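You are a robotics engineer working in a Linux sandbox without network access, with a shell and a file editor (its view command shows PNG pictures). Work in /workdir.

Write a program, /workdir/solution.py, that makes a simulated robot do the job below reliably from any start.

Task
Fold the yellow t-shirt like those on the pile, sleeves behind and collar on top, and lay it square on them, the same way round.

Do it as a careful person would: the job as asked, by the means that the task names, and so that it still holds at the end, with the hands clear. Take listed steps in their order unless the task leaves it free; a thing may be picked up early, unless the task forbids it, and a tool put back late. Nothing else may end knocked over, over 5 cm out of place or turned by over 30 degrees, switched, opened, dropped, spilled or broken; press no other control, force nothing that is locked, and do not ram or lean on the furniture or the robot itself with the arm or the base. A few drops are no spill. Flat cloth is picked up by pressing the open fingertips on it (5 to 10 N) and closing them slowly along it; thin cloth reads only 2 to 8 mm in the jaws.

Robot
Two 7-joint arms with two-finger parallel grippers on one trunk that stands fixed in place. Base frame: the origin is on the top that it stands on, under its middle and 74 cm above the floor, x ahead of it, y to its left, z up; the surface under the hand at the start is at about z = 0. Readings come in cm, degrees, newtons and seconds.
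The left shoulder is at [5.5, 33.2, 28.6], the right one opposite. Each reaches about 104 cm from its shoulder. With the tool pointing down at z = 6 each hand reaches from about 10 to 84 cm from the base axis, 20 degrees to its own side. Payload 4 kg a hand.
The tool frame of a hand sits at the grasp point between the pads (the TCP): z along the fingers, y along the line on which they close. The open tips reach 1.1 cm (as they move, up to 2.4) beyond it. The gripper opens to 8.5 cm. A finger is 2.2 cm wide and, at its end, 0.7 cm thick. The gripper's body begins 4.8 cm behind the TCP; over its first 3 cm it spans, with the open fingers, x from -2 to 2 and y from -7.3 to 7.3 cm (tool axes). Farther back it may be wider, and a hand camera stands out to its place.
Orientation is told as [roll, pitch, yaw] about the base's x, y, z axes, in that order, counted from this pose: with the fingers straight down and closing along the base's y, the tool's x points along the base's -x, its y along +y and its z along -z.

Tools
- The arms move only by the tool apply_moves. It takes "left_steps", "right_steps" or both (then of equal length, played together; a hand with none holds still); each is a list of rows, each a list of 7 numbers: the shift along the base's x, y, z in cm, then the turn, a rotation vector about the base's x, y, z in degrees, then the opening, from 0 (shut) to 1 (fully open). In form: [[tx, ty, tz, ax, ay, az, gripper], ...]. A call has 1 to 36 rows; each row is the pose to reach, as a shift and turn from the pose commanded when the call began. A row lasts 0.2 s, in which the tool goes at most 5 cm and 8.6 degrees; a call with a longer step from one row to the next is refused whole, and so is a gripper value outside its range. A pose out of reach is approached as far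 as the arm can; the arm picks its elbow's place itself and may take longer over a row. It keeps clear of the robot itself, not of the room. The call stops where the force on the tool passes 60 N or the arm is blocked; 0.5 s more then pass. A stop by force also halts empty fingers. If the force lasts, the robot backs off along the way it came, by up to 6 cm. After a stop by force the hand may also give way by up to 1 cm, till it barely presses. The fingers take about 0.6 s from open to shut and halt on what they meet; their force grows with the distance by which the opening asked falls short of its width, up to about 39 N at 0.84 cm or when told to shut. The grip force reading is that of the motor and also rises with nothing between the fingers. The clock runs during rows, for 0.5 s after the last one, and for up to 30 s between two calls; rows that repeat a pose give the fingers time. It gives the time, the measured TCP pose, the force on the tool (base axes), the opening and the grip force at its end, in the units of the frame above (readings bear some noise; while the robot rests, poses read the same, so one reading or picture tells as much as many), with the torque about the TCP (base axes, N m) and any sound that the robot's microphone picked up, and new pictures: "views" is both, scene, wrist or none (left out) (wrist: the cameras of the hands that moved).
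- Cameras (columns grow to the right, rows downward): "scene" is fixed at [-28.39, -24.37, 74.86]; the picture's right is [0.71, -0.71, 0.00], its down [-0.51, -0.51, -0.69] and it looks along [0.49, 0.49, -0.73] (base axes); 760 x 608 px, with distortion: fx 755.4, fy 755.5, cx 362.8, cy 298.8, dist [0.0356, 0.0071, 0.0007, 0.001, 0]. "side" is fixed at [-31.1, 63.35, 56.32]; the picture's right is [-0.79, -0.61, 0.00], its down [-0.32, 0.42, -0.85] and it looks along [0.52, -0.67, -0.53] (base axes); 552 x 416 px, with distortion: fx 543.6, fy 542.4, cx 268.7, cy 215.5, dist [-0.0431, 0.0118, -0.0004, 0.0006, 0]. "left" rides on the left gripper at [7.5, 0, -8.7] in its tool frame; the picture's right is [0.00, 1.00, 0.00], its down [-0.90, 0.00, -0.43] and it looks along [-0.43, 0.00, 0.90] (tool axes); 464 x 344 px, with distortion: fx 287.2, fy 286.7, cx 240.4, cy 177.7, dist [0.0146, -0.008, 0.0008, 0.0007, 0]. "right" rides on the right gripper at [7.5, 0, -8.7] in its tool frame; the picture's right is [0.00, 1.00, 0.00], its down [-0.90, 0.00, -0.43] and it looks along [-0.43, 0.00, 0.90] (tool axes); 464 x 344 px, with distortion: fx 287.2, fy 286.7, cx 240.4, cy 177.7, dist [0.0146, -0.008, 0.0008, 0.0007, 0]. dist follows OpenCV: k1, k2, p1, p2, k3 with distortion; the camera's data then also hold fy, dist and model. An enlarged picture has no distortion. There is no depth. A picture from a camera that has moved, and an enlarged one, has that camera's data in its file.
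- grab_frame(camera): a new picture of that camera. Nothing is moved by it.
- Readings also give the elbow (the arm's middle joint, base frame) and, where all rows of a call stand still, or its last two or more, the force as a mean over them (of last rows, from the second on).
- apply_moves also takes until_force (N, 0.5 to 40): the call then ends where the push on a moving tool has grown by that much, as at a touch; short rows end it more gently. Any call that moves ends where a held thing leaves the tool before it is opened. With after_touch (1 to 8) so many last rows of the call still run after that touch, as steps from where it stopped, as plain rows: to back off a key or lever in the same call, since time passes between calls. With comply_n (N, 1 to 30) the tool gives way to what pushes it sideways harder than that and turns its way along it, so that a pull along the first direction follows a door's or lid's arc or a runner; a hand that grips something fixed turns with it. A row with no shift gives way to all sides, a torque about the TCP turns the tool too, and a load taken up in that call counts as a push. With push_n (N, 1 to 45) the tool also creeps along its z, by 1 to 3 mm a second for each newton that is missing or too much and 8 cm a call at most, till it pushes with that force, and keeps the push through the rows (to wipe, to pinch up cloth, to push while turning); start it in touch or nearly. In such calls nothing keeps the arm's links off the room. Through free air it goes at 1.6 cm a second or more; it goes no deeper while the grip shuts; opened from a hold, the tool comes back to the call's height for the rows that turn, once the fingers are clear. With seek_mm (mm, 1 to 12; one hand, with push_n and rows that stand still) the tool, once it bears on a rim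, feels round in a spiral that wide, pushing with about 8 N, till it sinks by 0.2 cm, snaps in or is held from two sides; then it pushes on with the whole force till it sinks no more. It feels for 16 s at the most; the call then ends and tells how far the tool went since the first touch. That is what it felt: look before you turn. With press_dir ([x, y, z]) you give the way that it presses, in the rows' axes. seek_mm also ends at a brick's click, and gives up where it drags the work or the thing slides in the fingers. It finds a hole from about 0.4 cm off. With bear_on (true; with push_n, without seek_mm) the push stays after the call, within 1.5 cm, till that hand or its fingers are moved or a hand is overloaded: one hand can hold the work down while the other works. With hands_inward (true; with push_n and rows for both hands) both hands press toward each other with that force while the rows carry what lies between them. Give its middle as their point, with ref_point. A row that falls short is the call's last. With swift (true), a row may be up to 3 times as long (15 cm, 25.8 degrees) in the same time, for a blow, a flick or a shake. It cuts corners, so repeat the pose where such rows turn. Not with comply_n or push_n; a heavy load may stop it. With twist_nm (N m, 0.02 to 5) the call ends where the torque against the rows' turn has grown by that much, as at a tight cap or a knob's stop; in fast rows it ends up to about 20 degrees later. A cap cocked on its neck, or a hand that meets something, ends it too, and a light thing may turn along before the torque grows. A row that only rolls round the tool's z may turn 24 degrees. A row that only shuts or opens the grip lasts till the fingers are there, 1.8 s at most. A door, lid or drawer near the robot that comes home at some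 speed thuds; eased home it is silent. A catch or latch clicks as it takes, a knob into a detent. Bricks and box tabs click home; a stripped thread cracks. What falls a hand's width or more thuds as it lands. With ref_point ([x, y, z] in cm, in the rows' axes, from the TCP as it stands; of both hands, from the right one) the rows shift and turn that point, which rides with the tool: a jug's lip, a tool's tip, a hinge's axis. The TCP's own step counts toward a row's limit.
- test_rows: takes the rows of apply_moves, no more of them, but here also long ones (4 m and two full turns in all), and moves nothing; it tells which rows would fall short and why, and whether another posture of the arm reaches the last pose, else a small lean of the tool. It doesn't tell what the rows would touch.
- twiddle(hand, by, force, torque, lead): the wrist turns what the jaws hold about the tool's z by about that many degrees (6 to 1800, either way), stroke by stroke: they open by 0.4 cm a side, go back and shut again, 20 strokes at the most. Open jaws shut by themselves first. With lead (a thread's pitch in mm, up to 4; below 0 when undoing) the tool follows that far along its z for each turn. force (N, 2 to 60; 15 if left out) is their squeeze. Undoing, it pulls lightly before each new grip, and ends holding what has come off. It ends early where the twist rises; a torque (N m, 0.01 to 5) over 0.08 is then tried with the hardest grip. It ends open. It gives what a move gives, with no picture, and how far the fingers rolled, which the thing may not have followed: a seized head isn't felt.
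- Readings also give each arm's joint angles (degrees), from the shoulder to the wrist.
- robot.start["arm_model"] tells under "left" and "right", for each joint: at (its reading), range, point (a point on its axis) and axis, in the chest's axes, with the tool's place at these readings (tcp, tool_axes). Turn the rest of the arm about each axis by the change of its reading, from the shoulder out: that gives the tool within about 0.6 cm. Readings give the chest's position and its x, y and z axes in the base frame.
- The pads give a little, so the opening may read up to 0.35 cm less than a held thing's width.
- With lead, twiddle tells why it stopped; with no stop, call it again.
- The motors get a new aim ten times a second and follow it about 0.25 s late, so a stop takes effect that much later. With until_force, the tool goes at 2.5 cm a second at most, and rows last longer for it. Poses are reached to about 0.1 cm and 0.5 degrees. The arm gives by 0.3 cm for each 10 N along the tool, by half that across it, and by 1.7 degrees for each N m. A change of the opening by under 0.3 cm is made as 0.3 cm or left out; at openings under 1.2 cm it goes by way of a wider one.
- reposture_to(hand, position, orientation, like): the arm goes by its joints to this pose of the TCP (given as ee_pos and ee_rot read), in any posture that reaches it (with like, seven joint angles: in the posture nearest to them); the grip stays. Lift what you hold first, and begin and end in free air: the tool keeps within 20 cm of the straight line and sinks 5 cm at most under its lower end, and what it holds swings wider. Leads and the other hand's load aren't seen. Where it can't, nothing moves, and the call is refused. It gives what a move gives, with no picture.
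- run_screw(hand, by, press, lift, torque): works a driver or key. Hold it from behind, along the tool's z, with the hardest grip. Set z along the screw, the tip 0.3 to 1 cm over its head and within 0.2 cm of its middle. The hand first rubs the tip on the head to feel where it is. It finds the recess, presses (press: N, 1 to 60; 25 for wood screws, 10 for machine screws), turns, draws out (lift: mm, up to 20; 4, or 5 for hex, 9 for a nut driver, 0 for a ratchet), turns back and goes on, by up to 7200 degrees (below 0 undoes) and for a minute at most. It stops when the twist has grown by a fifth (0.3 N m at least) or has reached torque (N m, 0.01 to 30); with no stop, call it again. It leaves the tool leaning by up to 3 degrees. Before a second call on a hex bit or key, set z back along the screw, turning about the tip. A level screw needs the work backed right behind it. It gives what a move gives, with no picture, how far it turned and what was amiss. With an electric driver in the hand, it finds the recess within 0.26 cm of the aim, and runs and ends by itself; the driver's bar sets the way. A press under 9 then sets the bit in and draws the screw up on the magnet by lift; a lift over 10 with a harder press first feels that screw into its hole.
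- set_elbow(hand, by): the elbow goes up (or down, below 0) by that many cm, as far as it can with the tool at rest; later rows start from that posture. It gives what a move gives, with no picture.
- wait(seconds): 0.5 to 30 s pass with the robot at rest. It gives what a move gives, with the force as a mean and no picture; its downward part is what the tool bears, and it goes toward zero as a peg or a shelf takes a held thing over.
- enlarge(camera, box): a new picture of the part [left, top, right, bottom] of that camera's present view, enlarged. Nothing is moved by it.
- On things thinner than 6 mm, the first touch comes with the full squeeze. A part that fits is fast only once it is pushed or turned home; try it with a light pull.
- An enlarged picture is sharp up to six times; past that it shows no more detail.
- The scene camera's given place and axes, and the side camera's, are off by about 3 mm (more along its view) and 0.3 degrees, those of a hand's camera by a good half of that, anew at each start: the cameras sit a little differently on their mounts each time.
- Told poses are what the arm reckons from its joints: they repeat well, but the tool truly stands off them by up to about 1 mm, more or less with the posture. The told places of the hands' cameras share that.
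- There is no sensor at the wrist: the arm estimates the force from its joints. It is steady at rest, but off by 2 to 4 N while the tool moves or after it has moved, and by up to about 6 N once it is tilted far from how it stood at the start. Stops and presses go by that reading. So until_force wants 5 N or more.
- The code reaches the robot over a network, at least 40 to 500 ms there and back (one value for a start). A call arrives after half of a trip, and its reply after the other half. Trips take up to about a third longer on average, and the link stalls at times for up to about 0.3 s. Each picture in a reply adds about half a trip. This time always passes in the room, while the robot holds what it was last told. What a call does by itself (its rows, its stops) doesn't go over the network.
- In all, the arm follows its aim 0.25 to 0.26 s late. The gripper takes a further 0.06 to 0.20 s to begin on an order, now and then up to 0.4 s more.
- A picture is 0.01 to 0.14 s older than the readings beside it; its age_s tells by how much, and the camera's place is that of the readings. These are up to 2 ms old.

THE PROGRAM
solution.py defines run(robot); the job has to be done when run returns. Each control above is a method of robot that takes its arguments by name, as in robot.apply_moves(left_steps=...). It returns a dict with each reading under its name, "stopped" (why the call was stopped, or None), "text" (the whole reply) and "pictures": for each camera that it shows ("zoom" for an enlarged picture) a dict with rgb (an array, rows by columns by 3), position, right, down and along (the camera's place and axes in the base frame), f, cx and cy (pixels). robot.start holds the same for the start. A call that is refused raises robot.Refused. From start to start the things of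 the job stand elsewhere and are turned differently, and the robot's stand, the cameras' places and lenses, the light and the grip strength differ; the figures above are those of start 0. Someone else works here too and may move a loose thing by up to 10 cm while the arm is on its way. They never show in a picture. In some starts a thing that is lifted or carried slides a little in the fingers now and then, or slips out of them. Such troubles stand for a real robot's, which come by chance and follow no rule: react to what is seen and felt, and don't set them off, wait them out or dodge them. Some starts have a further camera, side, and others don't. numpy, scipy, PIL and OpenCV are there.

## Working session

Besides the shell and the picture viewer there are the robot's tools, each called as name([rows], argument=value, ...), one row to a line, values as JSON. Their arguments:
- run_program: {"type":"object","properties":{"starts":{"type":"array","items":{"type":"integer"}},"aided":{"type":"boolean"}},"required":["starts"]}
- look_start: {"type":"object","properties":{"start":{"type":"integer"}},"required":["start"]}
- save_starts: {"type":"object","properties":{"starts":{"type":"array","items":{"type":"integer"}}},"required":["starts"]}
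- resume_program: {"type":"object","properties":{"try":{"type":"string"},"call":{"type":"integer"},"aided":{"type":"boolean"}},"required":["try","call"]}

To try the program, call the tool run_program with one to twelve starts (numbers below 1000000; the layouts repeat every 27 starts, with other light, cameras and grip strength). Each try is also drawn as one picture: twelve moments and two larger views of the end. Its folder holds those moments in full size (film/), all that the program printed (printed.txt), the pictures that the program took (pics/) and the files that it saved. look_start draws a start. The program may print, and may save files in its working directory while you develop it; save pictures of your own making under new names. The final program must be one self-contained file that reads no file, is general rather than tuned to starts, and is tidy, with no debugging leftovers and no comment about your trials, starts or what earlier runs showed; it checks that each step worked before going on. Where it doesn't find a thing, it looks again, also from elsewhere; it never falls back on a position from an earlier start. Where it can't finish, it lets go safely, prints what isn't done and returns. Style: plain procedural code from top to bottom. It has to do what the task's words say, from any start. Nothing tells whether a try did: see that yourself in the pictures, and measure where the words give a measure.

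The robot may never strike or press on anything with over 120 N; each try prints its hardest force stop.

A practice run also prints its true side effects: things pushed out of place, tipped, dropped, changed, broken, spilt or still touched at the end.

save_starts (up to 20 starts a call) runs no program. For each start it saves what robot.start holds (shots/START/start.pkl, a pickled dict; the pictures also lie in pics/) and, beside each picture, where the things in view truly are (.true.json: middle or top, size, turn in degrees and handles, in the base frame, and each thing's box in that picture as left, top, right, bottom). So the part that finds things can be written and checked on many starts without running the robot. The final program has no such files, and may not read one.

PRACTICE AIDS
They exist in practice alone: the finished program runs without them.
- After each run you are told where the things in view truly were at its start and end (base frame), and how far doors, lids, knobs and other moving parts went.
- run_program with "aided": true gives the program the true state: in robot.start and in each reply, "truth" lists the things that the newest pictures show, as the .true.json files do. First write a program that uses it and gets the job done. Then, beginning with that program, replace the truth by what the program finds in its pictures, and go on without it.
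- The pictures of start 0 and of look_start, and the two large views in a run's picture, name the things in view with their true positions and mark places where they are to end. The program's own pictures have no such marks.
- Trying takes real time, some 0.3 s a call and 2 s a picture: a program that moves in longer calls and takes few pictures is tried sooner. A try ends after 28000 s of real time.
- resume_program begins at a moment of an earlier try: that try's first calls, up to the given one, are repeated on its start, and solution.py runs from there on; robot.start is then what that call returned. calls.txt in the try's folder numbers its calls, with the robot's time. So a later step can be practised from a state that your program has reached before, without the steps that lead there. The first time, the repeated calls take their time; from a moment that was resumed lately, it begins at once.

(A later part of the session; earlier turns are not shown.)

```bash
cd /workdir; cat dev/see.py
```

```text
from arm import *

# ---------------------------------------------------------------- finding the room and the pile

MAP = 90                               # half the side of the room's map, which has cells of 1 cm
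CELL = 0.2                             # side of a cell in close views


def top_view(picture, centre, half, cell, height=0.0):
    """A picture as if seen from straight above: the cells' places, their colours and which of them it shows."""
    steps = np.arange(-half, half, cell)
    places = np.stack(np.meshgrid(steps, steps, indexing="ij"), -1) + centre
    pixels = project(picture, at_height(places, height(places) if callable(height) else height))[0].astype(np.float32)
    smooth = cv2.GaussianBlur(picture["rgb"].astype(np.float32), (0, 0), max(0.7, 1.6 * cell))
    return places, cv2.remap(smooth, pixels, None, cv2.INTER_LINEAR) + 2, cv2.remap(picture["clear"], pixels, None, cv2.INTER_NEAREST) > 0


def blueness(colours):
    """About 0.5 for grey, less for warm colours and least for yellow."""
    return colours[..., 2] / (colours[..., 0] + colours[..., 1])


def disc(radius):
    return np.hypot(*np.ogrid[-int(radius):int(radius) + 1, -int(radius):int(radius) + 1]) <= radius


def largest_blob(mask):
    labels, count = ndimage.label(mask)
    return ndimage.binary_fill_holes(labels == np.bincount(labels.ravel())[1:].argmax() + 1) if count else mask


def grey_cells(places, colours, shown):
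    """The cells that have the colour of the table round the robot's foot."""
    near = shown & (np.linalg.norm(places, axis=-1) < 35)
    if near.sum() < 100:
        return np.zeros_like(shown)
    light, blue = colours.sum(-1), blueness(colours)
    return shown & (blue > 0.82 * np.percentile(blue[near], 85)) & (light > 0.35 * np.percentile(light[near], 70))


def find_wall(pictures, lead):
    """Normal and distance of the wall, from the dark line where the table meets it; None if no line leads the others enough."""
    normals = toward(np.arange(0, 360, 1.5))
    votes = np.zeros((len(normals), 2 * MAP))
    for picture in pictures:
        places, colours, shown = top_view(picture, (0, 0), MAP, 0.5)
        dip = cv2.morphologyEx(np.log(colours.sum(-1)), cv2.MORPH_BLACKHAT, disc(7).astype(np.uint8))
        line = ndimage.binary_erosion(grey_cells(places, colours, shown), disc(5)) & (dip > 0.05)
        for row, distances in zip(votes, normals @ places[line].T):
            row += np.histogram(distances, 2 * MAP, (0, MAP), weights=np.minimum(dip[line], 0.25))[0]
    votes = ndimage.uniform_filter1d(votes, 3)
    votes[:, :50] = 0
    way, distance = np.unravel_index(votes.argmax(), votes.shape)
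    now['dbg'] = (votes.max(), votes[normals @ normals[way] < 0.98].max())  # DEBUG
    return (normals[way], distance / 2) if votes.max() > lead * votes[normals @ normals[way] < 0.98].max() else None


def map_table(pictures):
    """Note how far each cell lies inside the free table top; gives maps of how yellow and how light things on it are, and the largest blind spot."""
    table, yellow, light, views = np.zeros((4, 2 * MAP, 2 * MAP))
    for picture in pictures:
        places, colours, shown = top_view(picture, (0, 0), MAP, 1.0)
        normals, distances = room["walls"]
        before = (places @ normals.T < distances).all(-1)
        grey, cloth = grey_cells(places, colours, shown) & before, shown & (blueness(colours) < 0.27)
        level = np.log(colours.sum(-1))
        floor = ndimage.minimum_filter(np.where(ndimage.binary_erosion(grey, disc(2)), ndimage.median_filter(level, 7), 99), 27)
        light += np.where(grey, np.clip(level - ndimage.maximum_filter(np.where(grey, floor, 0), 27), 0, 0.35), 0)
        table += grey
        yellow += cloth * (0.35 - blueness(colours))
        views += shown
    views_or_one = np.maximum(views, 1)
    yellow, light = ndimage.gaussian_filter(yellow / views_or_one, 4), ndimage.gaussian_filter(light / views_or_one, 5)
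    apart, nearest = ndimage.distance_transform_edt(views == 0, return_indices=True)
    top = (table > 0.7 * views)[tuple(nearest)] & (apart < 12) & before
    top = largest_blob(ndimage.binary_opening(top, disc(2)))
    top = largest_blob(ndimage.binary_closing(top | (yellow > 0.4 * yellow.max()), disc(5))) & before
    free = ndimage.distance_transform_edt(top) - ndimage.distance_transform_edt(~top)
    for *middle, _, radius in room["posts"][room["posts"][:, 2] < 5]:
        free = np.minimum(free, np.linalg.norm(places - middle, axis=-1) - radius + 0.5)
    room["free"] = free
    return yellow * (free > 0), light * (free > 4), places[largest_blob(before & (apart > 2) & (np.linalg.norm(places, axis=-1) < 55))]


def free_around(points):
    """How far points of the table lie from its edges and from the robot's feet."""
    return ndimage.map_coordinates(room["free"], np.moveaxis(np.asarray(points) + MAP, -1, 0), order=1, cval=-MAP)


def peak_of(chart):
    return np.array(np.unravel_index(chart.argmax(), chart.shape)) - float(MAP)


def pile_outline(picture, centre, height):
    """Middle, collar direction and size of the light top of the pile, or None if it doesn't show whole."""
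    places, colours, shown = top_view(picture, centre, 28, CELL, height)
    level = np.log(np.minimum(colours.sum(-1), 3.6 * colours[..., 2])).astype(np.float32)        # yellow counts as dark
    seamless = cv2.morphologyEx(level, cv2.MORPH_CLOSE, disc(4).astype(np.uint8))
    near = shown & (np.linalg.norm(places - centre, axis=-1) < 13)
    if near.sum() * CELL ** 2 < 300:
        return None
    white = np.percentile(seamless[near], 80)
    core = largest_blob(ndimage.binary_opening(shown & (seamless > white - 0.12), disc(8)))
    if not 150 < core.sum() * CELL ** 2 < 600:
        return None
    middle, ways, outs = places[core].mean(0), toward(np.arange(360)), np.arange(5, 14, 0.1)
    for _ in range(2):                 # the sides are four lines, square to each other, at which the brightness falls
        lines = middle + outs[:, None, None, None] * ways + np.arange(-6, 6.1, 0.5)[:, None, None] * across(ways)
        bright, seen = (ndimage.map_coordinates(chart, np.moveaxis(lines - places[0, 0], -1, 0) / CELL, order=1).mean(1)
                        for chart in (np.maximum(seamless, white - 0.45), shown.astype(float)))
        fall = -ndimage.gaussian_filter1d(bright, 2, axis=0, order=1) * (seen > 0.8)
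        sides = ndimage.uniform_filter1d(fall.max(0).reshape(4, 90).sum(0), 3, mode="wrap").argmax() + np.arange(0, 360, 90)
        reach = outs[fall.argmax(0)[sides]]
        middle = middle + reach @ ways[sides] / 2
    inside = np.abs((places - middle) @ ways[sides].T).max(-1) < reach.mean() - 1
    seams = inside & (seamless - level > np.percentile((seamless - level)[inside], 97))
    collar = ways[sides] @ (np.median(places[seams], axis=0) - middle)
    way, size = ways[sides[collar.argmax()]], np.roll(reach[:2] + reach[2:], collar.argmax())
    now['dbg'] = (inside, seams, fall.max(0)[np.roll(sides, -collar.argmax())], collar.max())  # DEBUG
    if collar.max() < 3 or fall.max(0)[sides].min() < 0.004:
        return None
    return {"middle": middle + 0.35 * way, "way": way, "size": size + (1.6, 1.1)}        # rounded edges and the collar's tips lie beyond the lines


# ---------------------------------------------------------------- finding the shirt

def bare_around(points):
    """How far the bare table reaches round these places."""
    return np.minimum(free_around(points), off_pile(points))


def ground(points, margin=0.0):
    """Height of what cloth at these places lies on."""
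    return (off_pile(points) < margin) * room["pile"]["top"]


def yellow_cells(pictures, centre, half, height):
    """Places, which of them show the shirt's colour, and which show at all; the first picture of a place counts."""
    blue, margin = np.nan, 12 * (off_pile(centre) < -3)
    for picture in pictures:
        places, colours, shown = top_view(picture, centre, half, CELL, lambda places: ground(places, margin) + height)
        blue = np.where(shown & np.isnan(blue), blueness(colours), blue)
    sure = (blue < 0.22) & (free_around(places) > -6)
    return places, (blue < 0.31) & ndimage.binary_dilation(sure, disc(3)), ~np.isnan(blue)


def shirt_in(pictures, centre, height):
    """The shirt's area, outline and print as points, and the parts of its outline that may be hidden; None if it doesn't show."""
    places, cloth, shown = yellow_cells(pictures, centre, 44, height)
    blob = largest_blob(ndimage.binary_opening(ndimage.binary_closing(cloth, disc(2)), disc(2)))
    if blob.sum() * CELL ** 2 < 60:
        return None
    contour = max(cv2.findContours(blob.astype(np.uint8), cv2.RETR_EXTERNAL, cv2.CHAIN_APPROX_NONE)[0], key=len)[:, 0]
    return {"area": places[blob], "outline": evenly(places[contour[:, 1], contour[:, 0]]), "height": height,
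            "print": places[blob & ~cloth & shown],
            "hidden": places[ndimage.binary_dilation(blob, disc(1)) & ~blob & ~shown & (free_around(places) > 1.5)]}


def evenly(outline):
    """A closed outline, smoothed, anticlockwise and with four points to the cm."""
    outline = ndimage.gaussian_filter1d(outline, 1.5, axis=0, mode="wrap")
    if (across(outline) * np.roll(outline, -1, 0)).sum() < 0:
        outline = outline[::-1]
    closed = np.r_[outline, outline[:1]]
    along = np.r_[0, np.linalg.norm(np.diff(closed, axis=0), axis=1).cumsum()]
    return np.stack([np.interp(np.arange(0, along[-1], 0.25), along, closed[:, i]) for i in (0, 1)], 1)


def has_moved(shirt, picture, centre):
    """Whether a close picture shows the shirt elsewhere than it was."""
    places, cloth, shown = yellow_cells([picture], centre, 9, shirt["height"])
    light = top_view(picture, centre, 9, CELL, lambda places: ground(places) + shirt["height"])[1].sum(-1)
    inside = np.zeros(cloth.shape, np.uint8)
    cv2.fillPoly(inside, [((shirt["outline"] - places[0, 0]) / CELL)[:, ::-1].round().astype(np.int32)], 1)
    gained = cloth & ~ndimage.binary_dilation(inside, disc(12))
    lost = shown & ~cloth & ndimage.binary_erosion(inside, disc(9), border_value=1) & (light > 0.7 * np.median(light))
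    note('moved?', [], gained.sum() * CELL ** 2, lost.sum() * CELL ** 2, shown.sum() * CELL ** 2)
    return (gained.sum() + lost.sum()) * CELL ** 2 > 12 + len(shirt["print"]) * CELL ** 2


def farthest(points, origin):
    return points[np.linalg.norm(points - origin, axis=1).argmax()]


def sleeves_in_heap(shirt):
    """Pinches and closing directions for the sleeves of a crumpled shirt, the one that goes left first; None if no cuff shows."""
    outline, area = shirt["outline"], shirt["area"]
    best = (-NEVER, None)
    for count in range(24, 44):        # a cuff shows as a straight edge between two square corners
        ends = np.roll(outline, -count, 0)
        inward = across(unit(ends - outline))
        bulge = np.ptp([((np.roll(outline, -k, 0) - outline) * inward).sum(1) for k in range(2, count - 1)], axis=0)
        squareness = np.minimum((unit(np.roll(outline, 5, 0) - outline) * inward).sum(1), (unit(np.roll(ends, -5, 0) - ends) * inward).sum(1))
        score = squareness - 1.5 * bulge
        i = score.argmax()
        best = max(best, (score[i], np.array([outline[i], ends[i]]), inward[i]), key=lambda found: found[0])
    score, cuff, inward = best
    note('cuff score', [], round(score, 2))
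    if score < 0.35:
        return None
    middle = cuff.mean(0)
    core = area[cKDTree(outline).query(area)[0] > 2.0]        # leaves out narrow tips, such as the collar's
    lobe = farthest(core, middle)
    collar = farthest(outline[np.linalg.norm(outline - lobe, axis=1) > 5], middle)
    leftward = across(unit(lobe - middle))
    collar_side = np.sign((collar - lobe) @ leftward)
    corner = cuff[(collar_side * cuff @ leftward).argmax()]
    pinches = [lobe + 1.4 * unit(lobe - middle), corner + 0.5 * unit(middle - corner)]
    closings = [heading(leftward), heading(inward)]
    return np.array(pinches)[::int(collar_side)], np.array(closings)[::int(collar_side)]


def spot(frame, along, aside):
    """A place on the table, from a frame: the middle of the hem and the way to the collar."""
    origin, way = frame
    return origin + np.asarray(along, float)[..., None] * way + np.asarray(aside, float)[..., None] * across(way)


def within(frame, points):
    """Places as their distances along and aside in a frame."""
    origin, way = frame
    return (points - origin) @ way, (points - origin) @ across(way)


def extents(values, keys, rows):
    """The highest and the lowest of the values whose keys lie near each of the rows."""
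    near = [values[np.abs(keys - row) < max(0.6, np.abs(keys - row).min() + 0.3)] for row in np.atleast_1d(rows)]
    return np.array([(part.max(), part.min()) for part in near])


def ends_at(shirt, frame, asides):
    """Where the shirt ends toward the collar and toward the hem, at these distances aside."""
    return extents(*within(frame, shirt["area"]), asides)


def edges_at(shirt, frame, alongs):
    """Where the shirt ends to the left and to the right, at these distances along."""
    return extents(*within(frame, shirt["area"])[::-1], alongs)


def frame_of(shirt):
    """The frame that the shirt's straight edges give, with about the expected way."""
    chords, angle = np.roll(shirt["outline"], -20, 0) - shirt["outline"], heading(shirt["way"])
    for width in (25, 15, 10, 10):
        off = (heading(chords) - angle + 45) % 90 - 45
        angle += np.average(off, weights=np.exp(-(off / width) ** 2))
    frame = (shirt["area"].mean(0), toward(angle))
    foot = np.median(ends_at(shirt, frame, np.arange(-5, 6))[:, 1])
    return spot(frame, foot, np.median(edges_at(shirt, frame, foot + np.arange(3, 14)), axis=0).mean()), frame[1]


def neck_of(shirt, frame):
    """The middle between the two tips of the collar, or None if they don't show."""
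    hull = shirt["outline"][np.sort(cv2.convexHull(shirt["outline"].astype(np.float32), returnPoints=False)[:, 0])]
    middles, widths = (hull + np.roll(hull, 1, 0)) / 2, np.linalg.norm(hull - np.roll(hull, 1, 0), axis=1)
    along, aside = within(frame, middles)
    fits = (along > 28) & (np.abs(aside) < 4.5) & (widths > 6.5) & (widths < 13)
    return middles[fits][along[fits].argmax()] if fits.any() else None
```

```bash
cd /workdir; cat dev/plans.py
```

```text
from see import *

# ---------------------------------------------------------------- the grips of each step

LENGTH = 38.5                          # of the spread shirt, from hem to collar
SHOULDER = 35.8                        # from the hem to the shoulder, 9 cm from the middle
BODY = 14.0                            # half its width
SPAN = 22.0                            # half its width over the sleeves
SLEEVE_LINE = 26.0                     # from the hem to where the shirt doubles over when it hangs by its sleeves
DRAG = 6.0                             # how far the hem is drawn to spread the shirt
FOLD_AT = np.array([9.3, 8.1])         # from the middle to a side fold, at the sleeve and at the hem
SIDES = np.array([1, -1])              # left and right, looking toward the collar


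def can_pinch(points):
    """Whether places lie far enough from the edges of the pile and the table for a pinch."""
    return (np.abs(off_pile(points) - 0.5) > 3) & (free_around(points) > 2)


def over_pile(path):
    """A path that is raised where it begins on the pile or passes it."""
    path[0, 2] += ground(path[0, :2])
    path[1:, 2] = np.maximum(path[1:, 2], 0.8 + room["pile"]["top"] * np.clip((5.2 - off_pile(path[1:, :2])) / 2.5, 0, 1))
    return path


def arc(start, end, height, last):
    angles = np.linspace(0, np.pi, 7)
    return over_pile(at_height(start + (end - start) * (1 - np.cos(angles))[:, None] / 2, 0.1 + last * angles / np.pi + height * np.sin(angles)))


def lay_choices(frame, tips, closings):
    """Hang the shirt up by its sleeves, then draw it out on the table."""
    def grip(side, tip, closing, ahead, span):
        places = np.r_[tip + np.array([0, 0.2, 0.5])[:, None] * (spot(frame, DRAG + 1 + ahead, side * 18) - tip),
                       spot(frame, DRAG + np.array([1 + ahead, ahead, 11 + ahead, 25 + ahead / 2]), side * np.array([span, span, SPAN, SPAN]))]
        return {"path": over_pile(at_height(places, [0.1, 9, 20, 33, 27, 13, 1.6])), "closing": closing, "fussy": 3}

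    return [(toll, [grip(*each, ahead, span) for each in zip(SIDES, tips, closings)]) for toll, ahead, span in ((0, 0, SPAN), (10, 4, SPAN), (18, 4, SPAN - 2))]


def spread_choices(shirt, frame, drag):
    """Swing the hem over, so that the collar part falls open, and draw it back."""
    reach = min(np.median(ends_at(shirt, frame, np.arange(-12, 13, 2))[:, 0]), SLEEVE_LINE + 1)
    corners, choices = np.median(edges_at(shirt, frame, np.arange(2, 6)), axis=0), []
    for toll, insets, swing, short in ((0, (2, 2), 114, 0), (4, (2, 2), 103, 0), (5, (4.5, 4.5), 114, 0), (9, (4.5, 4.5), 103, 0),
                                       (18, (3, 7), 100, 0), (18, (7, 3), 100, 0), (28, (6, 6), 95, 3)):
        angles, asides = np.radians(np.linspace(0, swing, 6)[1:]), corners - insets * SIDES
        along = np.r_[0, reach - 1.2 - (reach - 3.8) * np.cos(angles), reach - 1.2, np.array([21, 9.5, 3, 1]) - drag + short]
        heights = np.r_[0.1, (reach - 3.8) * np.sin(angles), reach + 2, reach + 0.7, 13, 4.5, 0.8]
        choices.append((toll, [{"path": over_pile(at_height(pinch + along[:, None] * frame[1], heights)), "closing": heading(frame[1]), "wipe": -frame[1]}
                               for pinch in spot(frame, ends_at(shirt, frame, asides)[:, 1] + 0.6, asides)]))
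    return choices


def pull_choices(shirt, frame, length):
    """Draw the shoulders away from the hem, to take out pleats."""
    shifts = np.array([0, 0.5, length, length + 1])[:, None] * frame[1]
    return [(toll, [{"path": over_pile(at_height(pinch + shifts, [0.1, 2.5, 2.8, 0.8])), "closing": heading(frame[1]), "wipe": 1.5 * frame[1], "fussy": 8}
                    for pinch in spot(frame, ends_at(shirt, frame, aside * SIDES)[:, 0] - 0.8, aside * SIDES)])
            for toll, aside in ((0, 9), (6, 12), (6, 7))]


def side_choices(shirt, frame, side, widths):
    """Turn a sleeve and the hem's corner over, so that the fold runs at the given distances from the middle."""
    def grip(pinch, width, last):
        travel = 2 * (side * within(frame, pinch)[1] - width - 1.1)
        return {"path": arc(pinch, pinch + travel * inward, 0.45 * travel + 0.3, last), "closing": heading(inward), "wipe": 3.5 * inward}

    inner = shirt["area"][cKDTree(shirt["outline"]).query(shirt["area"])[0] > 0.5]
    inner = inner[can_pinch(inner)]
    along, aside = within(frame, inner)
    aside, inward, choices = side * aside, -side * across(frame[1]), []
    for toll, sleeve_in, corner_up in ((0, 0, 0), (8, 2.5, 0), (8, 0, 3.5), (18, 4.5, 3.5), (25, 0, 7)):
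        sleeve = (along > 18) & (aside < aside[along > 18].max() - sleeve_in + 0.01)
        sleeve &= aside > aside[sleeve].max() - 0.8
        sleeve = np.flatnonzero(sleeve)[np.argsort(along[sleeve])[sleeve.sum() // 2]]
        corner = np.where(along < 12, aside - 0.8 * np.abs(along - 1.6 - corner_up), -NEVER).argmax()
        toll += 3 * max(BODY - 1.5 - aside[corner], 0) + max(along[corner] - 3 - corner_up, 0)
        choices.append((toll, [grip(inner[sleeve], widths[0], 1.3), grip(inner[corner], widths[1], 0.8)]))
    return choices


def half_choices(shirt, frame):
    """Turn the hem over onto the shoulders."""
    edges = edges_at(shirt, frame, [1.5, 2.5]).mean(0)
    offsets = SIDES * max(np.ptp(edges) / 2 - 2.2, 6)
    pinches = spot(frame, ends_at(shirt, frame, edges.mean() + offsets)[:, 1] + 1, edges.mean() + offsets)
    ends = spot(frame, LENGTH - 7, np.median(edges_at(shirt, frame, np.arange(24, 33)), axis=0).mean() + 1.03 * offsets)
    return [(0, [{"path": arc(pinch, end, 15.5, 1.5), "closing": heading(frame[1]), "wipe": 3.5 * frame[1]} for pinch, end in zip(pinches, ends)])]


def pile_grips(way, pinches, offsets, end, turn_over):
    """Lift the folded shirt by the edge from which it reaches along `way`, and lay that edge at the frame `end`."""
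    spin = wrapped(heading(-end[1] if turn_over else end[1]) - heading(way))
    middle = np.mean(pinches - offsets[:, None] * across(way), axis=0) + 15 * way
    shares = np.linspace(0, 1, 3 + int(max(np.linalg.norm(spot(end, 23, 0) - middle) / 8, abs(spin) / 25)))
    top, base, grips = room["pile"]["top"], ground(middle - 6 * way), []
    for pinch, offset in zip(pinches, offsets):
        lift = at_height(pinch + np.array([0, 5, 12])[:, None] * way, base + np.array([0.3, 11, 19]))
        flight = middle + shares[:, None] * (spot(end, 23, 0) - middle) + offset * across(toward(heading(way) + spin * shares))
        landing = at_height(spot(end, [22.5, 18, 12, 7.3, 3.9], -offset if turn_over else offset), top + np.array([18.4, 16, 12, 7, 1.3]))
        grips.append({"path": np.r_[lift, at_height(flight, top + 24), landing], "closing": heading(way), "opening": 0.5,
                      "spin": spin * np.r_[0, 0, 0, shares, np.ones(5)], "wipe": -3 * end[1]})
    return grips


def easiest(choices, limit=NEVER / 2):
    """Of several sets of grips, each with a toll, the cost and the plan of the one that costs least."""
    best = (NEVER, None)
    for toll, grips in choices:
        cost, plan = plan_grips(grips, min(best[0], limit) - toll)
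        best = min(best, (cost + toll, plan), key=lambda pair: pair[0])
    return best


# ---------------------------------------------------------------- choosing where to work

def chart_reach():
    """Note for each hand how well it can work at each place, on the table and above it."""
    steps = np.arange(-MAP, MAP, 3.0)
    places = np.stack(np.meshgrid(steps, steps, [0.0, 15.0, 30.0], indexing="ij"), -1)
    leans = np.r_[[(0, 0)], 15 * toward(np.arange(0, 360, 90)), 30 * toward(np.arange(0, 360, 60))]
    for hand in HANDS:
        outward = places - now[hand]["model"]["shoulder"]
        reach = now[hand]["reach"] = np.full(places.shape[:-1], 20.0)
        usable = (free_around(places[..., :2]) > -9) & (np.linalg.norm(outward, axis=-1) < 100)
        for lean in leans:
            toll = (lean ** 2).sum() / 200
            open_cells = usable & (reach > toll + 1)
            tool = leaning(lean, heading(outward[open_cells])[:, None, None] + np.array([90, 180, 270]))
            tcp = places[open_cells][:, None, None] - tip_length(0) * tool[..., 2]
            joints, miss = postures_for(hand, tcp, tool, np.array([[0], [-50], [50]]))
            cost = posture_cost(hand, joints, miss, balls(hand, joints)).min((1, 2))
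            reach[open_cells] = np.minimum(reach[open_cells], cost + toll)
        reach += 3 * ndimage.distance_transform_edt(reach >= 20, sampling=(1, 1, 5))


def rough_cost(paths):
    """A quick guess at what two hands' paths (..., hand, point, xyz) cost, whichever hand takes which."""
    cells = np.moveaxis((paths + (MAP, MAP, 0)) / (3, 3, 15), -1, 0)
    reach = np.array([ndimage.map_coordinates(now[hand]["reach"], cells, order=1, mode="nearest") for hand in HANDS])
    left, right = (reach.max(-1) + reach.mean(-1)) / 2
    shoulders = [now[hand]["model"]["shoulder"][:2] for hand in HANDS]
    costs = []
    for first, second in ((0, 1), (1, 0)):
        tips = paths[..., first, :, :2], paths[..., second, :, :2]
        apart = unit(unit(shoulders[0] - tips[0]) - unit(shoulders[1] - tips[1]))
        crossed = (1 - (apart * unit(tips[0] - tips[1])).sum(-1)).max(-1)
        costs.append(left[..., first] + right[..., second] + 8 * crossed)
    return np.minimum(*costs)


def moved(points, poses, pivot):
    """Points after they were turned about a pivot and brought to poses (x, y, turn); heights stay."""
    ways = toward(poses[..., 2]).reshape(poses.shape[:-1] + (1,) * (points.ndim - 1) + (2,))
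    offsets = points[..., :2] - pivot
    places = poses[..., :2].reshape(ways.shape) + offsets[..., :1] * ways + offsets[..., 1:] * across(ways)
    return places if points.shape[-1] == 2 else at_height(places, points[..., 2])


def best_pose(poses, guesses, true_cost, tries):
    """The best of the poses with the lowest guessed costs; the neighbours of poor ones are passed over, and a good one ends the search early."""
    best, guesses = (NEVER, None), guesses.copy()
    for tried in range(tries):
        i = guesses.argmin()
        if guesses[i] >= NEVER or tried > 8 + best[0] ** 2 / 50:
            break
        cost = true_cost(poses[i], best[0])
        best = min(best, (cost, poses[i]), key=lambda pair: pair[0])
        apart = np.linalg.norm(poses[:, :2] - poses[i, :2], axis=1) + np.abs(wrapped(poses[:, 2] - poses[i, 2])) / 3
        guesses += (6 if cost > best[0] + 5 or cost >= NEVER else 1.5) * np.exp(-(apart / 7) ** 2)
        guesses[i] = NEVER
    return best


def usual_shirt(frame, length, half):
    """The shirt as it should lie in a frame, folded to a length and a half width."""
    along, aside = np.meshgrid(np.arange(0, length, 0.4), np.arange(-SPAN, SPAN, 0.4))
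    widths = np.minimum(np.interp(along[0], [21, 23.5, 30, 34, LENGTH], [BODY, 18.5, SPAN, 12, 4]), half)
    rim = np.r_[np.c_[along[0], widths], np.c_[along[0], -widths][::-1], np.c_[np.zeros(60), np.linspace(-widths[0], widths[0], 60)]]
    return {"area": spot(frame, along, aside)[np.abs(aside) < widths], "outline": spot(frame, *rim.T)}


def usual_steps(frame):
    """The choices of grips for all steps on the table, for a shirt that lies as it should."""
    laid, spread = ((spot(frame, start, 0), frame[1]) for start in (DRAG + 1, 1.5))
    return [spread_choices(usual_shirt(laid, SLEEVE_LINE, SPAN), laid, DRAG + 0.5),
            lay_choices(frame, spot(frame, DRAG + 8, SIDES * 10), [heading(frame[1])] * 2),
            half_choices(usual_shirt(spread, LENGTH, FOLD_AT.mean()), spread),
            *(side_choices(usual_shirt(spread, LENGTH, SPAN), spread, side, FOLD_AT) for side in SIDES)]


def choose_frame():
    """Where and which way round the shirt can be spread and folded with both hands."""
    steps = np.arange(-75.0, 76, 2)
    poses = np.stack(np.meshgrid(steps, steps, np.arange(0.0, 360, 7.5)), -1).reshape(-1, 3)
    poses = poses[bare_around(poses[:, :2]) > 9]
    pivot = np.array([LENGTH / 2, 0])
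    strip = np.array([(along, side * 9) for along in range(0, 41, 4) for side in SIDES] + [(0, 0), (LENGTH + 3, 0)])
    flanks = np.array([(along, side * BODY) for along in range(0, 37, 4) for side in SIDES])
    sleeves = np.array([(along, side * aside) for along, aside in ((23, 18), (27, 21), (32, 22), (35, 18)) for side in SIDES])

    def frame_at(pose):
        return moved(np.zeros(2), pose, pivot), toward(pose[2])

    def squeeze(poses):
        core, edge, tips = (moved(part, poses, pivot) for part in (strip, flanks, sleeves))
        return ((np.maximum(3 - bare_around(core), 0) ** 2).sum(-1) + (np.maximum(2.5 - free_around(edge), 0) ** 2).sum(-1)
                + (np.maximum(2 - free_around(tips), 0) ** 2).sum(-1) / 2
                + 1.5 * np.maximum(3 - off_pile(edge), 0).sum(-1) + np.maximum(3.5 - off_pile(tips), 0).sum(-1))

    def true_cost(pose, limit):
        cost = squeeze(pose)
        for choices in sorted(usual_steps(frame_at(pose)), key=lambda choices: -rough_cost(paths_of(choices[0][1]))):
            cost += easiest(choices, min(limit + 5 - cost, 70))[0] if cost < NEVER else 0
        now['dbg'].append((pose, cost))  # DEBUG
        return cost

    poses = poses[np.argsort(squeeze(poses))[:15000]]
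    guesses = squeeze(poses) + sum(rough_cost(moved(paths_of(choices[0][1]), poses - (0, 0, poses[0, 2]), poses[0, :2]))
                                   for choices in usual_steps(frame_at(poses[0])))
    now['dbg'] = []; now['guess'] = (poses, guesses, squeeze)  # DEBUG
    cost, pose = best_pose(poses, guesses, true_cost, 150)
    if cost >= NEVER:
        raise Trouble("there is no room to spread the shirt")
    return frame_at(pose)


def slid(shirt, pose):
    """The shirt as it would lie with its middle at a pose."""
    pivot = shirt["area"].mean(0)
    return dict(shirt, way=toward(heading(shirt["way"]) + pose[2]), **{part: moved(shirt[part], pose, pivot) for part in ("area", "outline")})


def plan_slide(shirt, choices_of, fixed_end):
    """Poses (x, y, turn) through which to slide the shirt, to one where its grips can be done; None if there is none."""
    pivot = shirt["area"].mean(0)
    steps, turns = np.arange(-70.0, 71, 2), np.arange(-195.0, 196, 15)
    poses = np.stack(np.meshgrid(steps + pivot[0] % 2, steps + pivot[1] % 2, turns, indexing="ij"), -1)
    start = np.linalg.norm(poses - (*pivot, 0), axis=-1).argmin()
    cells, poses = np.arange(poses[..., 0].size).reshape(poses.shape[:-1]), poses.reshape(-1, 3)
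    spare = bare_around(poses[:, :2])
    spare[spare > 3] = bare_around(moved(shirt["outline"][::10], poses[spare > 3], pivot)).min(-1)
    spare[bare_around(poses[:, :2]) <= 3] = -9
    press = np.moveaxis(at_height(poses[:, :2] + MAP, 0) / 3, -1, 0)
    reach = np.min([ndimage.map_coordinates(now[hand]["reach"], press, order=1, mode="nearest") for hand in HANDS], axis=0)
    toll = 1 + np.maximum(2.5 - spare, 0) ** 3 / 3 + reach / 4
    rows, columns, lengths = [], [], []
    for step in ((1, 0, 0), (0, 1, 0), (1, 1, 0), (1, -1, 0), (0, 0, 1), (1, 0, 1), (1, 0, -1), (0, 1, 1), (0, 1, -1)):
        rows.append(cells[1:-1, 1:-1, 1:-1].ravel())
        columns.append(np.roll(cells, step, (0, 1, 2))[1:-1, 1:-1, 1:-1].ravel())
        lengths.append(np.linalg.norm(step) * (toll[rows[-1]] + toll[columns[-1]]))
    graph = sparse.csr_matrix((np.concatenate(lengths), (np.concatenate(rows), np.concatenate(columns))), (cells.size,) * 2)
    effort, before = sparse.csgraph.dijkstra(graph, False, start, return_predecessors=True)
    effort = effort / 25 + 2 * np.maximum(2 - spare, 0) ** 2
    goals = np.flatnonzero(effort < effort.min() + 30)
    paths = paths_of(choices_of(shirt)[0][1])
    if fixed_end:
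        pinches = moved(paths[:, :1], poses[goals], pivot)
        ends = np.broadcast_to(paths[:, -1:], pinches.shape)
        twist = wrapped(heading(np.diff(pinches, axis=1)) - heading(np.diff(ends, axis=1)))[:, 0, 0]
        effort[goals] += (twist / 50) ** 2 + np.linalg.norm((pinches - ends).mean(1)[:, 0], axis=1) / 7
        guesses = rough_cost(np.concatenate([pinches, ends], 2))
    else:
        guesses = rough_cost(moved(paths, poses[goals], pivot))

    def true_cost(pose, limit):
        cost = effort[np.abs(poses - pose).sum(1).argmin()]
        return cost + easiest(choices_of(slid(shirt, pose)), min(limit + 5 - cost, 80))[0]

    cost, goal = best_pose(poses[goals], effort[goals] + guesses, true_cost, 45)
    if cost >= NEVER:
        return None
    route = [np.abs(poses - goal).sum(1).argmin()]
    while route[-1] != start:
        route.append(before[route[-1]])
    note('slide plan', [], round(cost, 1), round(effort[route[0]], 1), poses[route[-1]].round(), goal.round(), spare[route].min().round(1))
    route = ndimage.uniform_filter1d(poses[route[::-1]], 3, axis=0, mode="nearest")
    return np.r_[[poses[start]], route[2:-2:2], [goal]]
```

```bash
cd /workdir; cat dev/job.py; cat dev/note.py; cat dev/build.py
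```

```text
from plans import *

# ---------------------------------------------------------------- looking

def ring(centre, radius, height=0.0):
    return at_height(centre + np.r_[[(0, 0)], radius * toward(np.arange(0, 360, 45))], height)


def survey():
    """Look all round for the wall and the table's edges; gives the rough places of the shirt and the pile."""
    robot, own = now["robot"], []
    first = [seen_by(camera, robot.start) for camera in robot.start["pictures"]]
    set_fingers(HANDS, AJAR)
    body = np.concatenate([room["posts"]] + [np.c_[balls(hand, joints_now(hand)), RADII] for hand in HANDS])
    normals = toward(np.arange(0, 360, 22.5))
    room["walls"] = (normals, (body[:, :2] @ normals.T + body[:, 3:]).max(0) + 4)    # till the wall is known, the arms stay drawn in
    for ways, lead in (((45, 315, 225, 135), 2.5), ((90, 0, 270, 180), 1.2)):
        for way in ways:
            own += look_at(at_height([far * toward(way + aside) for far in (15, 30, 45, 60) for aside in range(-40, 41, 20)], 0), 66, 0.1)
        wall = find_wall(first + own, lead)
        if wall:
            break
    else:
        raise Trouble("the wall behind the table doesn't show")
    room["walls"] = (wall[0][None], np.array([wall[1]]))
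    note('wall', [], round(heading(wall[0])), wall[1], np.round(now['dbg']))
    yellow, light, blind = map_table(own)
    for _ in range(3):
        note('survey', [], len(blind), blind.mean(0).round() if len(blind) else 0, peak_of(yellow), peak_of(light))
        if len(blind) > 120:
            own += look_at(at_height(blind[::len(blind) // 20], 0), 55, 0.2)
            yellow, light, blind = map_table(own)
    return peak_of(yellow), peak_of(light)


def find_pile(guess):
    """Measure the pile from a picture and, the first time, its height by touch."""
    used, top = [], room.get("pile", {}).get("top")
    for radius in (15, 15, 24, 32):
        pictures = look_at(ring(guess, radius, 3), min(2.4 * radius, 55), used=used)
        used += pictures
        pile = pictures and pile_outline(pictures[0], guess, (top or 4) - 0.9)
        if pile and top is None:
            room["pile"] = dict(pile, top=4)
            top = press_on({"path": at_height([pile["middle"]] * 2, [6, 4]), "closing": heading(pile["way"]), "press": 0.8, "fussy": 1}, 5)
            pile = pile_outline(pictures[0], pile["middle"], top - 0.9)
        if pile and np.linalg.norm(pile["middle"] - guess) < radius - 9:
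            room["pile"] = dict(pile, top=top)
            note('pile', [], pile['middle'].round(1), round(heading(pile['way']), 1), pile['size'].round(1), round(top, 2), now.get('Wh'))
            return
        guess = pile["middle"] if pile else guess
    raise Trouble("the pile doesn't show")


def find_shirt(expected, way, height, used=()):
    """The shirt as it lies now, looked for round the expected points and then farther afield; `way` is about that of its collar."""
    used, centre = list(used), (expected.min(0) + expected.max(0)) / 2
    for attempt in range(5):
        rim = expected[(expected @ toward(np.arange(0, 360, 30)).T).argmax(0)]
        rim = rim + (3 + 2 * attempt) * unit(rim - centre)
        targets = at_height(np.r_[rim, (rim + centre) / 2], 0)
        distance = 14 + 1.4 * np.linalg.norm(rim - centre, axis=1).max()
        pictures = look_at(targets, distance, used=used)
        shirt = pictures and shirt_in(pictures, centre, height)
        if shirt and 25 < len(shirt["hidden"]) and np.linalg.norm(shirt["area"].mean(0) - centre) < 8:
            pictures += look_at(np.r_[targets, at_height(shirt["hidden"][::len(shirt["hidden"]) // 24], 0)], distance, used=used + pictures)
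            shirt = shirt_in(pictures, centre, height)
        used += pictures
        if shirt:
            slant = np.linalg.norm(pictures[0]["position"][:2] - shirt["area"].mean(0)) / pictures[0]["position"][2]
            note('shirt', [], len(pictures), shirt['area'].mean(0).round(1), round(len(shirt['area']) * CELL ** 2), 'hidden', len(shirt['hidden']), 'slant', round(slant, 2))
            if (len(shirt["hidden"]) <= 25 + 25 * attempt) and slant < 0.5 + 0.15 * attempt:
                keep('look', dict(shirt, way=way, pictures=pictures))  # DEBUG
                return dict(shirt, way=way, pictures=used)
            expected = shirt["outline"]
            centre = (expected.min(0) + expected.max(0)) / 2
        else:
            expected = centre + (expected - centre) * 1.4
    raise Trouble("the shirt doesn't show whole")


# ---------------------------------------------------------------- handling cloth

def pinch_and_path(grip):
    """The goals that bring the open fingers down on a grip, and those along its path."""
    down = [fingertips_at(grip["path"][0] + z * UP, grip["tools"][0], grip.get("opening", AJAR)) for z in (3, 1.2, 0)]
    return down, [fingertips_at(tip, tool, grip.get("press", 0)) for tip, tool in zip(grip["path"], grip["tools"])]


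def approach(choices):
    """Bring the hands over the easiest of the choices of grips that the arms get through; gives the plan."""
    for attempt in range(5):
        cost, plan = easiest(choices)
        note('plan', [], round(cost, 1), {h: (np.round(p['path'][0], 1).tolist(), np.round(p['tools'][0][:, 2], 2).tolist(), round(heading(p['tools'][0][:, 1]) - p['closing']) % 180) for h, p in (plan or {}).items()})
        if plan is None:
            raise Trouble("the hands can't reach")
        goals = {hand: grip["joints"] for hand, grip in plan.items()}
        if len(plan) == 1:
            (hand, grip), = plan.items()
            goals[OTHER[hand]] = out_of_the_way(OTHER[hand], grip["bodies"])
        if take_postures(goals):
            if would_arrive({hand: sum(pinch_and_path(grip), []) for hand, grip in plan.items()}) or attempt > 2:
                return plan
            now["missed"] += [grip["joints"] for grip in plan.values()]
    raise Trouble("the arms find no way past each other")


def follow(legs, speed):
    """Move through the goals and tell how many were passed; one goal that an arm just can't reach is left out."""
    done, count = 0, len(next(iter(legs.values())))
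    for left_out in (1, 0):
        if done == count or move({hand: leg[done:] for hand, leg in legs.items()}, speed):
            return count
        done += sum(np.linalg.norm([goal[0] - aim_now(hand)[0] for goal in leg[done:]], axis=1) for hand, leg in legs.items()).argmin()
        if now["reply"]["stopped"]:
            break
        done += left_out
    return done


def withdraw(wipes):
    """Open the hands a little, stroke the pinched cloth flat by the given shifts, and lift them clear."""
    legs = {}
    for hand, wipe in wipes.items():
        tcp, tool = aim_now(hand)
        opening, end = max(AJAR, now[hand]["opening"]), tcp + at_height(wipe, 0.6)
        legs[hand] = [(tcp, tool, opening), (tcp + at_height(0.6 * wipe, 0.1), tool, opening), (end, tool, opening),
                      (end + 2 * UP, tool, opening), (end + max(HOVER + 3.5 - end[2], 6) * UP, tool, AJAR)]
    follow(legs, 3)


def holding(hands):
    return all(0.06 < now["reply"][hand + "_opening"] < 1.6 for hand in hands)


def carry(choices, shirt):
    """Pinch the shirt, take it along the grips' paths and let go; tells whether that was done. What slips on the way is put back."""
    if time.time() - now['t0'] > 3600: raise Trouble('too slow')  # DEBUG
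    plan = approach(choices)
    hand = next(iter(plan))
    if shirt and has_moved(shirt, seen_by(hand, now["robot"].grab_frame(camera=hand)), plan[hand]["path"][0, :2]):
        return False
    legs = {hand: pinch_and_path(grip)[1] for hand, grip in plan.items()}
    move({hand: pinch_and_path(grip)[0] for hand, grip in plan.items()}, 2.5)
    move({hand: [(aim_now(hand)[0] + 0.08 * UP, aim_now(hand)[1], 0)] for hand in plan})
    count = len(legs[hand]) - 1
    done = follow({hand: leg[1:] for hand, leg in legs.items()}, 3.5) if holding(plan) else 0
    if count - 2 <= done < count:
        done += follow({hand: leg[done + 1:] for hand, leg in legs.items()}, 3.5)
    if 0 < done < count:
        follow({hand: leg[done:0:-1] + [(leg[0][0] + UP, *leg[0][1:])] for hand, leg in legs.items()}, 3.5)
    withdraw({hand: grip["wipe"] if "wipe" in grip and done == count else np.zeros(2) for hand, grip in plan.items()})
    note('carried', [], done == count, done, count)
    return done == count


def press_on(grip, force):
    """Set the open fingertips down on something and, along the grip's path, slide it; gives the height of the touch."""
    (hand, grip), = approach([(0, [grip])]).items()
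    start, tool, opening = grip["path"][0], grip["tools"][0], grip["press"]
    move({hand: [fingertips_at(at_height(start[:2], 6.5), tool, opening)]})
    table_level = fingertips_at(at_height(start[:2], 0), tool, opening)
    move({hand: [table_level]}, 1, until_force=force)
    height = now["reply"][hand + "_ee_pos"][2] - table_level[0][2]
    if np.ptp(grip["path"][:, :2], axis=0).any() or np.any(grip.get("spin", 0)):
        follow({hand: [fingertips_at(at_height(tip[:2], height - 0.05), tool, opening) for tip, tool in zip(grip["path"][1:], grip["tools"][1:])]}, 2.5)
    withdraw({hand: np.zeros(2)})
    return height


def within_reach(shirt, choices_of, fixed_end=False):
    """Slide the shirt, if need be, to where both hands can do its grips; gives the shirt as it then lies."""
    for attempt in range(6):
        cost = easiest(choices_of(shirt))[0]
        note('reach', [], round(cost, 1))
        if cost < 16 + 12 * attempt:
            break
        route = plan_slide(shirt, choices_of, fixed_end)
        if route is None or np.abs(route[-1] - route[0]).max() < 1:
            break
        for count in range(len(route), 1, -1):
            grip = {"path": at_height(route[:count, :2], 1.0), "spin": route[:count, 2], "closing": 0, "press": 0.8, "fussy": 1}
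            if plan_grips([grip])[0] < 15 + 2 * count:
                break
        press_on(grip, 7)
        shirt = slid(shirt, route[count - 1])
        shirt = find_shirt(shirt["outline"], shirt["way"], shirt["height"])
    return shirt


# ---------------------------------------------------------------- the steps

def patch(frame, low, high, half):
    return spot(frame, [low, low, high, high], np.array([-1, 1, 1, -1]) * half)


def size_of(shirt):
    along, aside = within(frame_of(shirt), shirt["area"])
    return np.percentile(along, 99.9), np.ptp(np.percentile(aside, (0.1, 99.9)))


def sleeve_tips(shirt, frame):
    """The middles of the outermost ends to the left and to the right."""
    aside = within(frame, shirt["area"])[1]
    return np.array([shirt["area"][side * aside > (side * aside).max() - 1.6].mean(0) for side in SIDES])


def lay_out(shirt, frame):
    """Take the crumpled shirt by its sleeves and lay it out face down; its collar part is then still doubled over."""
    def choices_of(shirt):
        sleeves = sleeves_in_heap(shirt) if size_of(shirt)[1] < 1.5 * SPAN else None
        return lay_choices(frame, *sleeves or (sleeve_tips(shirt, frame_of(shirt)), [heading(shirt["way"]) + 90] * 2))

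    for _ in range(4):
        if size_of(shirt)[1] < 1.5 * SPAN and sleeves_in_heap(shirt) is None:
            shirt = find_shirt(shirt["outline"], shirt["way"], shirt["height"], shirt["pictures"])
        shirt = within_reach(shirt, choices_of, fixed_end=True)
        note('=== lay')
        held = carry(choices_of(shirt), shirt)
        shirt = find_shirt(np.r_[patch(frame, DRAG, DRAG + SLEEVE_LINE, BODY), patch(frame, 33, 37, SPAN)] if held else shirt["outline"], frame[1], 0.5)
        length, width = size_of(shirt)
        note('laid', [], round(length, 1), round(width, 1), 'print', len(shirt['print']) * CELL ** 2)
        if width > 1.75 * SPAN and length > SLEEVE_LINE - 4:
            return shirt
    raise Trouble("the shirt isn't laid out")


def spread(shirt, place):
    """Open the doubled collar part."""
    for _ in range(3):
        frame = frame_of(shirt)
        drag = np.clip(within(place, frame[0])[0], DRAG - 1, DRAG + 1)
        note('=== spread', [], np.round(within(place, frame[0]), 1), round(wrapped(heading(frame[1]) - heading(place[1]))))
        carry(spread_choices(shirt, frame, drag), shirt)
        shirt = find_shirt(np.r_[patch(frame, -drag, LENGTH - drag, BODY), patch(frame, 22 - drag, 32 - drag, SPAN)], frame[1], 0.4)
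        if np.median(ends_at(shirt, frame_of(shirt), np.arange(-12, 13, 2))[:, 0]) > SLEEVE_LINE + 3:
            return shirt
    raise Trouble("the shirt isn't spread")


def smooth(shirt):
    """Pull out pleats, which show in the shirt's length."""
    for enough in (0.5, 1.5, 2.5, 3.5):
        frame = frame_of(shirt)
        lack = SHOULDER - ends_at(shirt, frame, 9 * SIDES)[:, 0].mean()
        note('spread size', [], np.round(size_of(shirt), 1), ends_at(shirt, frame, [12, 9, 0, -9, -12])[:, 0].round(1), neck_of(shirt, frame) is not None)
        choices = pull_choices(shirt, frame, lack + 1.2)
        if lack < enough or lack < 3 and easiest(choices)[0] > 20 + 15 * lack:
            return shirt
        note('=== pull', [], round(lack, 1))
        carry(choices, shirt)
        shirt = find_shirt(shirt["outline"] + lack * frame[1], frame[1], 0.4)
    raise Trouble("the shirt isn't smooth")


def middle_line(shirt, folded, half):
    """The frame through the middles of hem and collar; with one side folded, the hem's is `half` in from the other edge."""
    frame = frame_of(shirt)
    edges = np.median(edges_at(shirt, frame, np.arange(2, 9)), axis=0)
    if folded:
        frame = (spot(frame, 0, edges[SIDES != folded][0] + folded * half), frame[1])
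    neck = neck_of(shirt, frame)
    note('neck', [], neck is not None and np.round(within(frame, neck), 1), edges.round(1))
    return (frame if neck is None else (frame[0], unit(neck - frame[0]))), np.ptp(edges) / 2


def fold_sides(shirt):
    """Fold each side in, with its sleeve; where the hands can't do that together, they do it one after the other."""
    frame, half = middle_line(shirt, 0, 0)
    widths, folded = FOLD_AT, 0
    for side in SIDES[np.argsort(off_pile(sleeve_tips(shirt, frame)))]:
        column = int(side < 0)
        for attempt in range(3):
            choices = side_choices(shirt, frame, side, widths)
            note('=== side', [], side, np.round(widths, 1))
            if easiest(choices, 80)[1]:
                held = carry(choices, shirt)
            else:
                held = all(carry([(toll, grips[k:k + 1]) for toll, grips in choices], shirt if k == 0 else None) for k in (0, 1))
            shirt = find_shirt(shirt["outline"][side * within(frame, shirt["outline"])[1] < (11 if held else SPAN + 5)], frame[1], 0.6)
            edges = side * edges_at(shirt, frame, np.arange(2, 33, 2))[:, column]
            note('side edges', [], edges.round(1))
            if edges.max() < BODY - 1:
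                break
            frame = frame if folded else middle_line(shirt, side, half)[0]
        else:
            raise Trouble("a side isn't folded in")
        if not folded:
            folded, frame = side, middle_line(shirt, side, half)[0]
            reached = side * edges_at(shirt, frame, np.arange(2, 33, 2))[:, column]
            note('reached', [], reached.round(1))
            widths = FOLD_AT + np.clip(FOLD_AT - [np.median(reached[9:]), np.median(reached[:4])], -2, 2) / 2
    return shirt


def fold_in_half(shirt):
    """Fold the hem up to the shoulders."""
    for _ in range(3):
        shirt = within_reach(shirt, lambda shirt: half_choices(shirt, frame_of(shirt)))
        frame = frame_of(shirt)
        note('=== half', [], np.round(size_of(shirt), 1), np.ptp(edges_at(shirt, frame, np.arange(2, 33, 3)), axis=1).round(1))
        held = carry(half_choices(shirt, frame), shirt)
        shirt = find_shirt(patch(frame, LENGTH / 2 - 1 if held else 0, LENGTH + 1, 10), frame[1], 1.2)
        note('stack', [], np.round(size_of(shirt), 1))
        if size_of(shirt)[0] < 0.7 * LENGTH:
            return shirt
    raise Trouble("the shirt isn't folded in half")


def misfit(shirt):
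    """How far the shirt reaches beyond the pile at the collar, at the foot, to the left and to the right, and by how many degrees it is turned."""
    pile = room["pile"]
    along, aside = within((pile["middle"], pile["way"]), shirt["area"])
    beyond = np.percentile([along, -along, aside, -aside], 99.5, axis=1) - np.repeat(pile["size"], 2) / 2
    return beyond, wrapped(heading(frame_of(shirt)[1]) - heading(pile["way"]))


def put_on_pile(shirt):
    """Turn the folded shirt face up onto the pile, and lay it anew while it isn't square on it."""
    def choices_of(shirt):
        frame, pile, length = frame_of(shirt), room["pile"], np.clip(size_of(shirt)[0], 18, 21)
        turn_over = off_pile(shirt["area"].mean(0)) > 0
        middle = (pile["middle"] + shift, pile["way"])
        edges = edges_at(shirt, frame, [2, 3, 4]).mean(0)
        asides = edges.mean() + SIDES * max(np.ptp(edges) / 2 - 2.2, 6)
        pinches = spot(frame, ends_at(shirt, frame, asides)[:, 1] + 1, asides)
        return [(0, pile_grips(frame[1], pinches, 1.03 * asides, (spot(middle, -length / 2, 0), pile["way"]), turn_over))]

    shift, layings = np.zeros(2), 0
    for _ in range(5):
        if off_pile(shirt["area"].mean(0)) > 0:
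            shirt = within_reach(shirt, choices_of, fixed_end=True)
            find_pile(room["pile"]["middle"])
        elif easiest(choices_of(shirt))[1] is None:
            break
        note('=== transfer', [], np.round(size_of(shirt), 1))
        held, pile = carry(choices_of(shirt), shirt), room["pile"]
        shirt = find_shirt(ring(pile["middle"], 13)[:, :2] if held else shirt["outline"], pile["way"] if held else shirt["way"], 1.0)
        if off_pile(shirt["area"].mean(0)) < 0:
            beyond, askew = misfit(shirt)
            note('RESULT', [], beyond.round(1), round(askew), np.round(size_of(shirt), 1))
            if beyond.max() < 1.4 and beyond.min() > -2 and abs(askew) < 6:
                return
            layings += held
            if layings == 2:
                break
            shift = shift - 0.35 * held * spot((0, pile["way"]), beyond[0] - beyond[1], beyond[2] - beyond[3])
    raise Trouble("the folded shirt isn't square on the pile")


def let_go():
    """Open the hands and lift those that are low."""
    for hand in HANDS:
        if aim_now(hand)[0][2] < HOVER or now[hand]["opening"] < AJAR:
            withdraw({hand: np.zeros(2)})


def run(robot):
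    now.update(robot=robot, reply=robot.start)
    read_arms(robot.start)
    try:
        heap, pile = survey()
        find_pile(pile)
        chart_reach()
        place = choose_frame()
        note('place', [], spot(place, LENGTH / 2, 0).round(), round(heading(place[1])), [round(easiest(g)[0]) for g in usual_steps(place)])
        shirt = find_shirt(ring(heap, 12)[:, :2], place[1], 1.2)
        shirt = lay_out(shirt, place)
        shirt = spread(shirt, place)
        shirt = smooth(shirt)
        shirt = fold_sides(shirt)
        shirt = fold_in_half(shirt)
        put_on_pile(shirt)
    except (Trouble, robot.Refused) as trouble:
        let_go()
        print("Not done:", trouble)
        note('TROUBLE', [], trouble)
    except Exception:  # DEBUG
        note('CRASH', [], traceback.format_exc()[-900:])  # DEBUG
import time, os, traceback
def note(tag, hands=(), *more):
    r = now['reply']; now.setdefault('t0', time.time())
    with open('log.txt', 'a') as f:
        print(f"[{time.time()-now['t0']:.0f}s t={r['t']}]", tag, *more, 'STOP '+str(r['stopped'])[:120] if r['stopped'] and hands else '', file=f)
        if tag != 'hop':
            for h in hands: print('    ', h, r[h+'_ee_pos'], r[h+'_ee_rot'], 'F', r[h+'_contact_force'], 'open', r[h+'_opening'], np.round(r[h+'_joint angles']).astype(int).tolist(), file=f)
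        if hands and 'short' in r['text']: print('     SHORT', [l for l in r['text'].split('\n') if 'short' in l], file=f)
        for t in r.get('truth', []) or []:
            if 'yellow' in t['name']:
                if t != now.get('Y') and tag != 'hop': print('     own', t['own_corners'], 'neck', t['neck'], 'open', t['lies_open'], 'top', t['top_z'], file=f)
                now['Y'] = t
            if 'white' in t['name']: now['Wh'] = (t['centre'], t['yaw'] + 90)
def keep(tag, shirt, **more):
    import pickle
    now['kept'] = now.get('kept', 0) + 1
    pickle.dump((tag, shirt, room, now.get('Y'), more), open(f"state{now['kept']:02d}.pkl", 'wb'))
def variant(*options):
    try: return options[int(os.getcwd().split('start')[-1].split('_')[0]) // 27 % len(options)]
    except ValueError: return options[0]
def cached_frame(choose):
    import pickle
    f = f"/workdir/frames/fr{int(os.getcwd().split('start')[-1].split('_')[0]) % 27}.pkl"
    return pickle.load(open(f, 'rb')) if os.path.exists(f) else choose()
# python dev/build.py [final] : joins the parts into solution.py
import sys,re
final='final' in sys.argv; out=''
for name in ('arm','see','plans','job'):
    t=open(f'/workdir/dev/{name}.py').read()
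    t=re.sub(r'^from (arm|see|plans) import \*\n+','',t)
    t=t.replace("exec(open('/workdir/dev/note.py').read())  # DEBUG\n",'' if final else '\n\n'+open('/workdir/dev/note.py').read())
    out+=t.rstrip()+'\n\n\n'
if final: out=out.replace('#FINAL ','')
if final: out=''.join(l for l in out.splitlines(True) if '# DEBUG' not in l and not l.strip().startswith('note('))
open('/workdir/solution.py','w').write(out.rstrip()+'\n'); compile(out,'solution','exec'); print(len(out.splitlines()),'lines')
```

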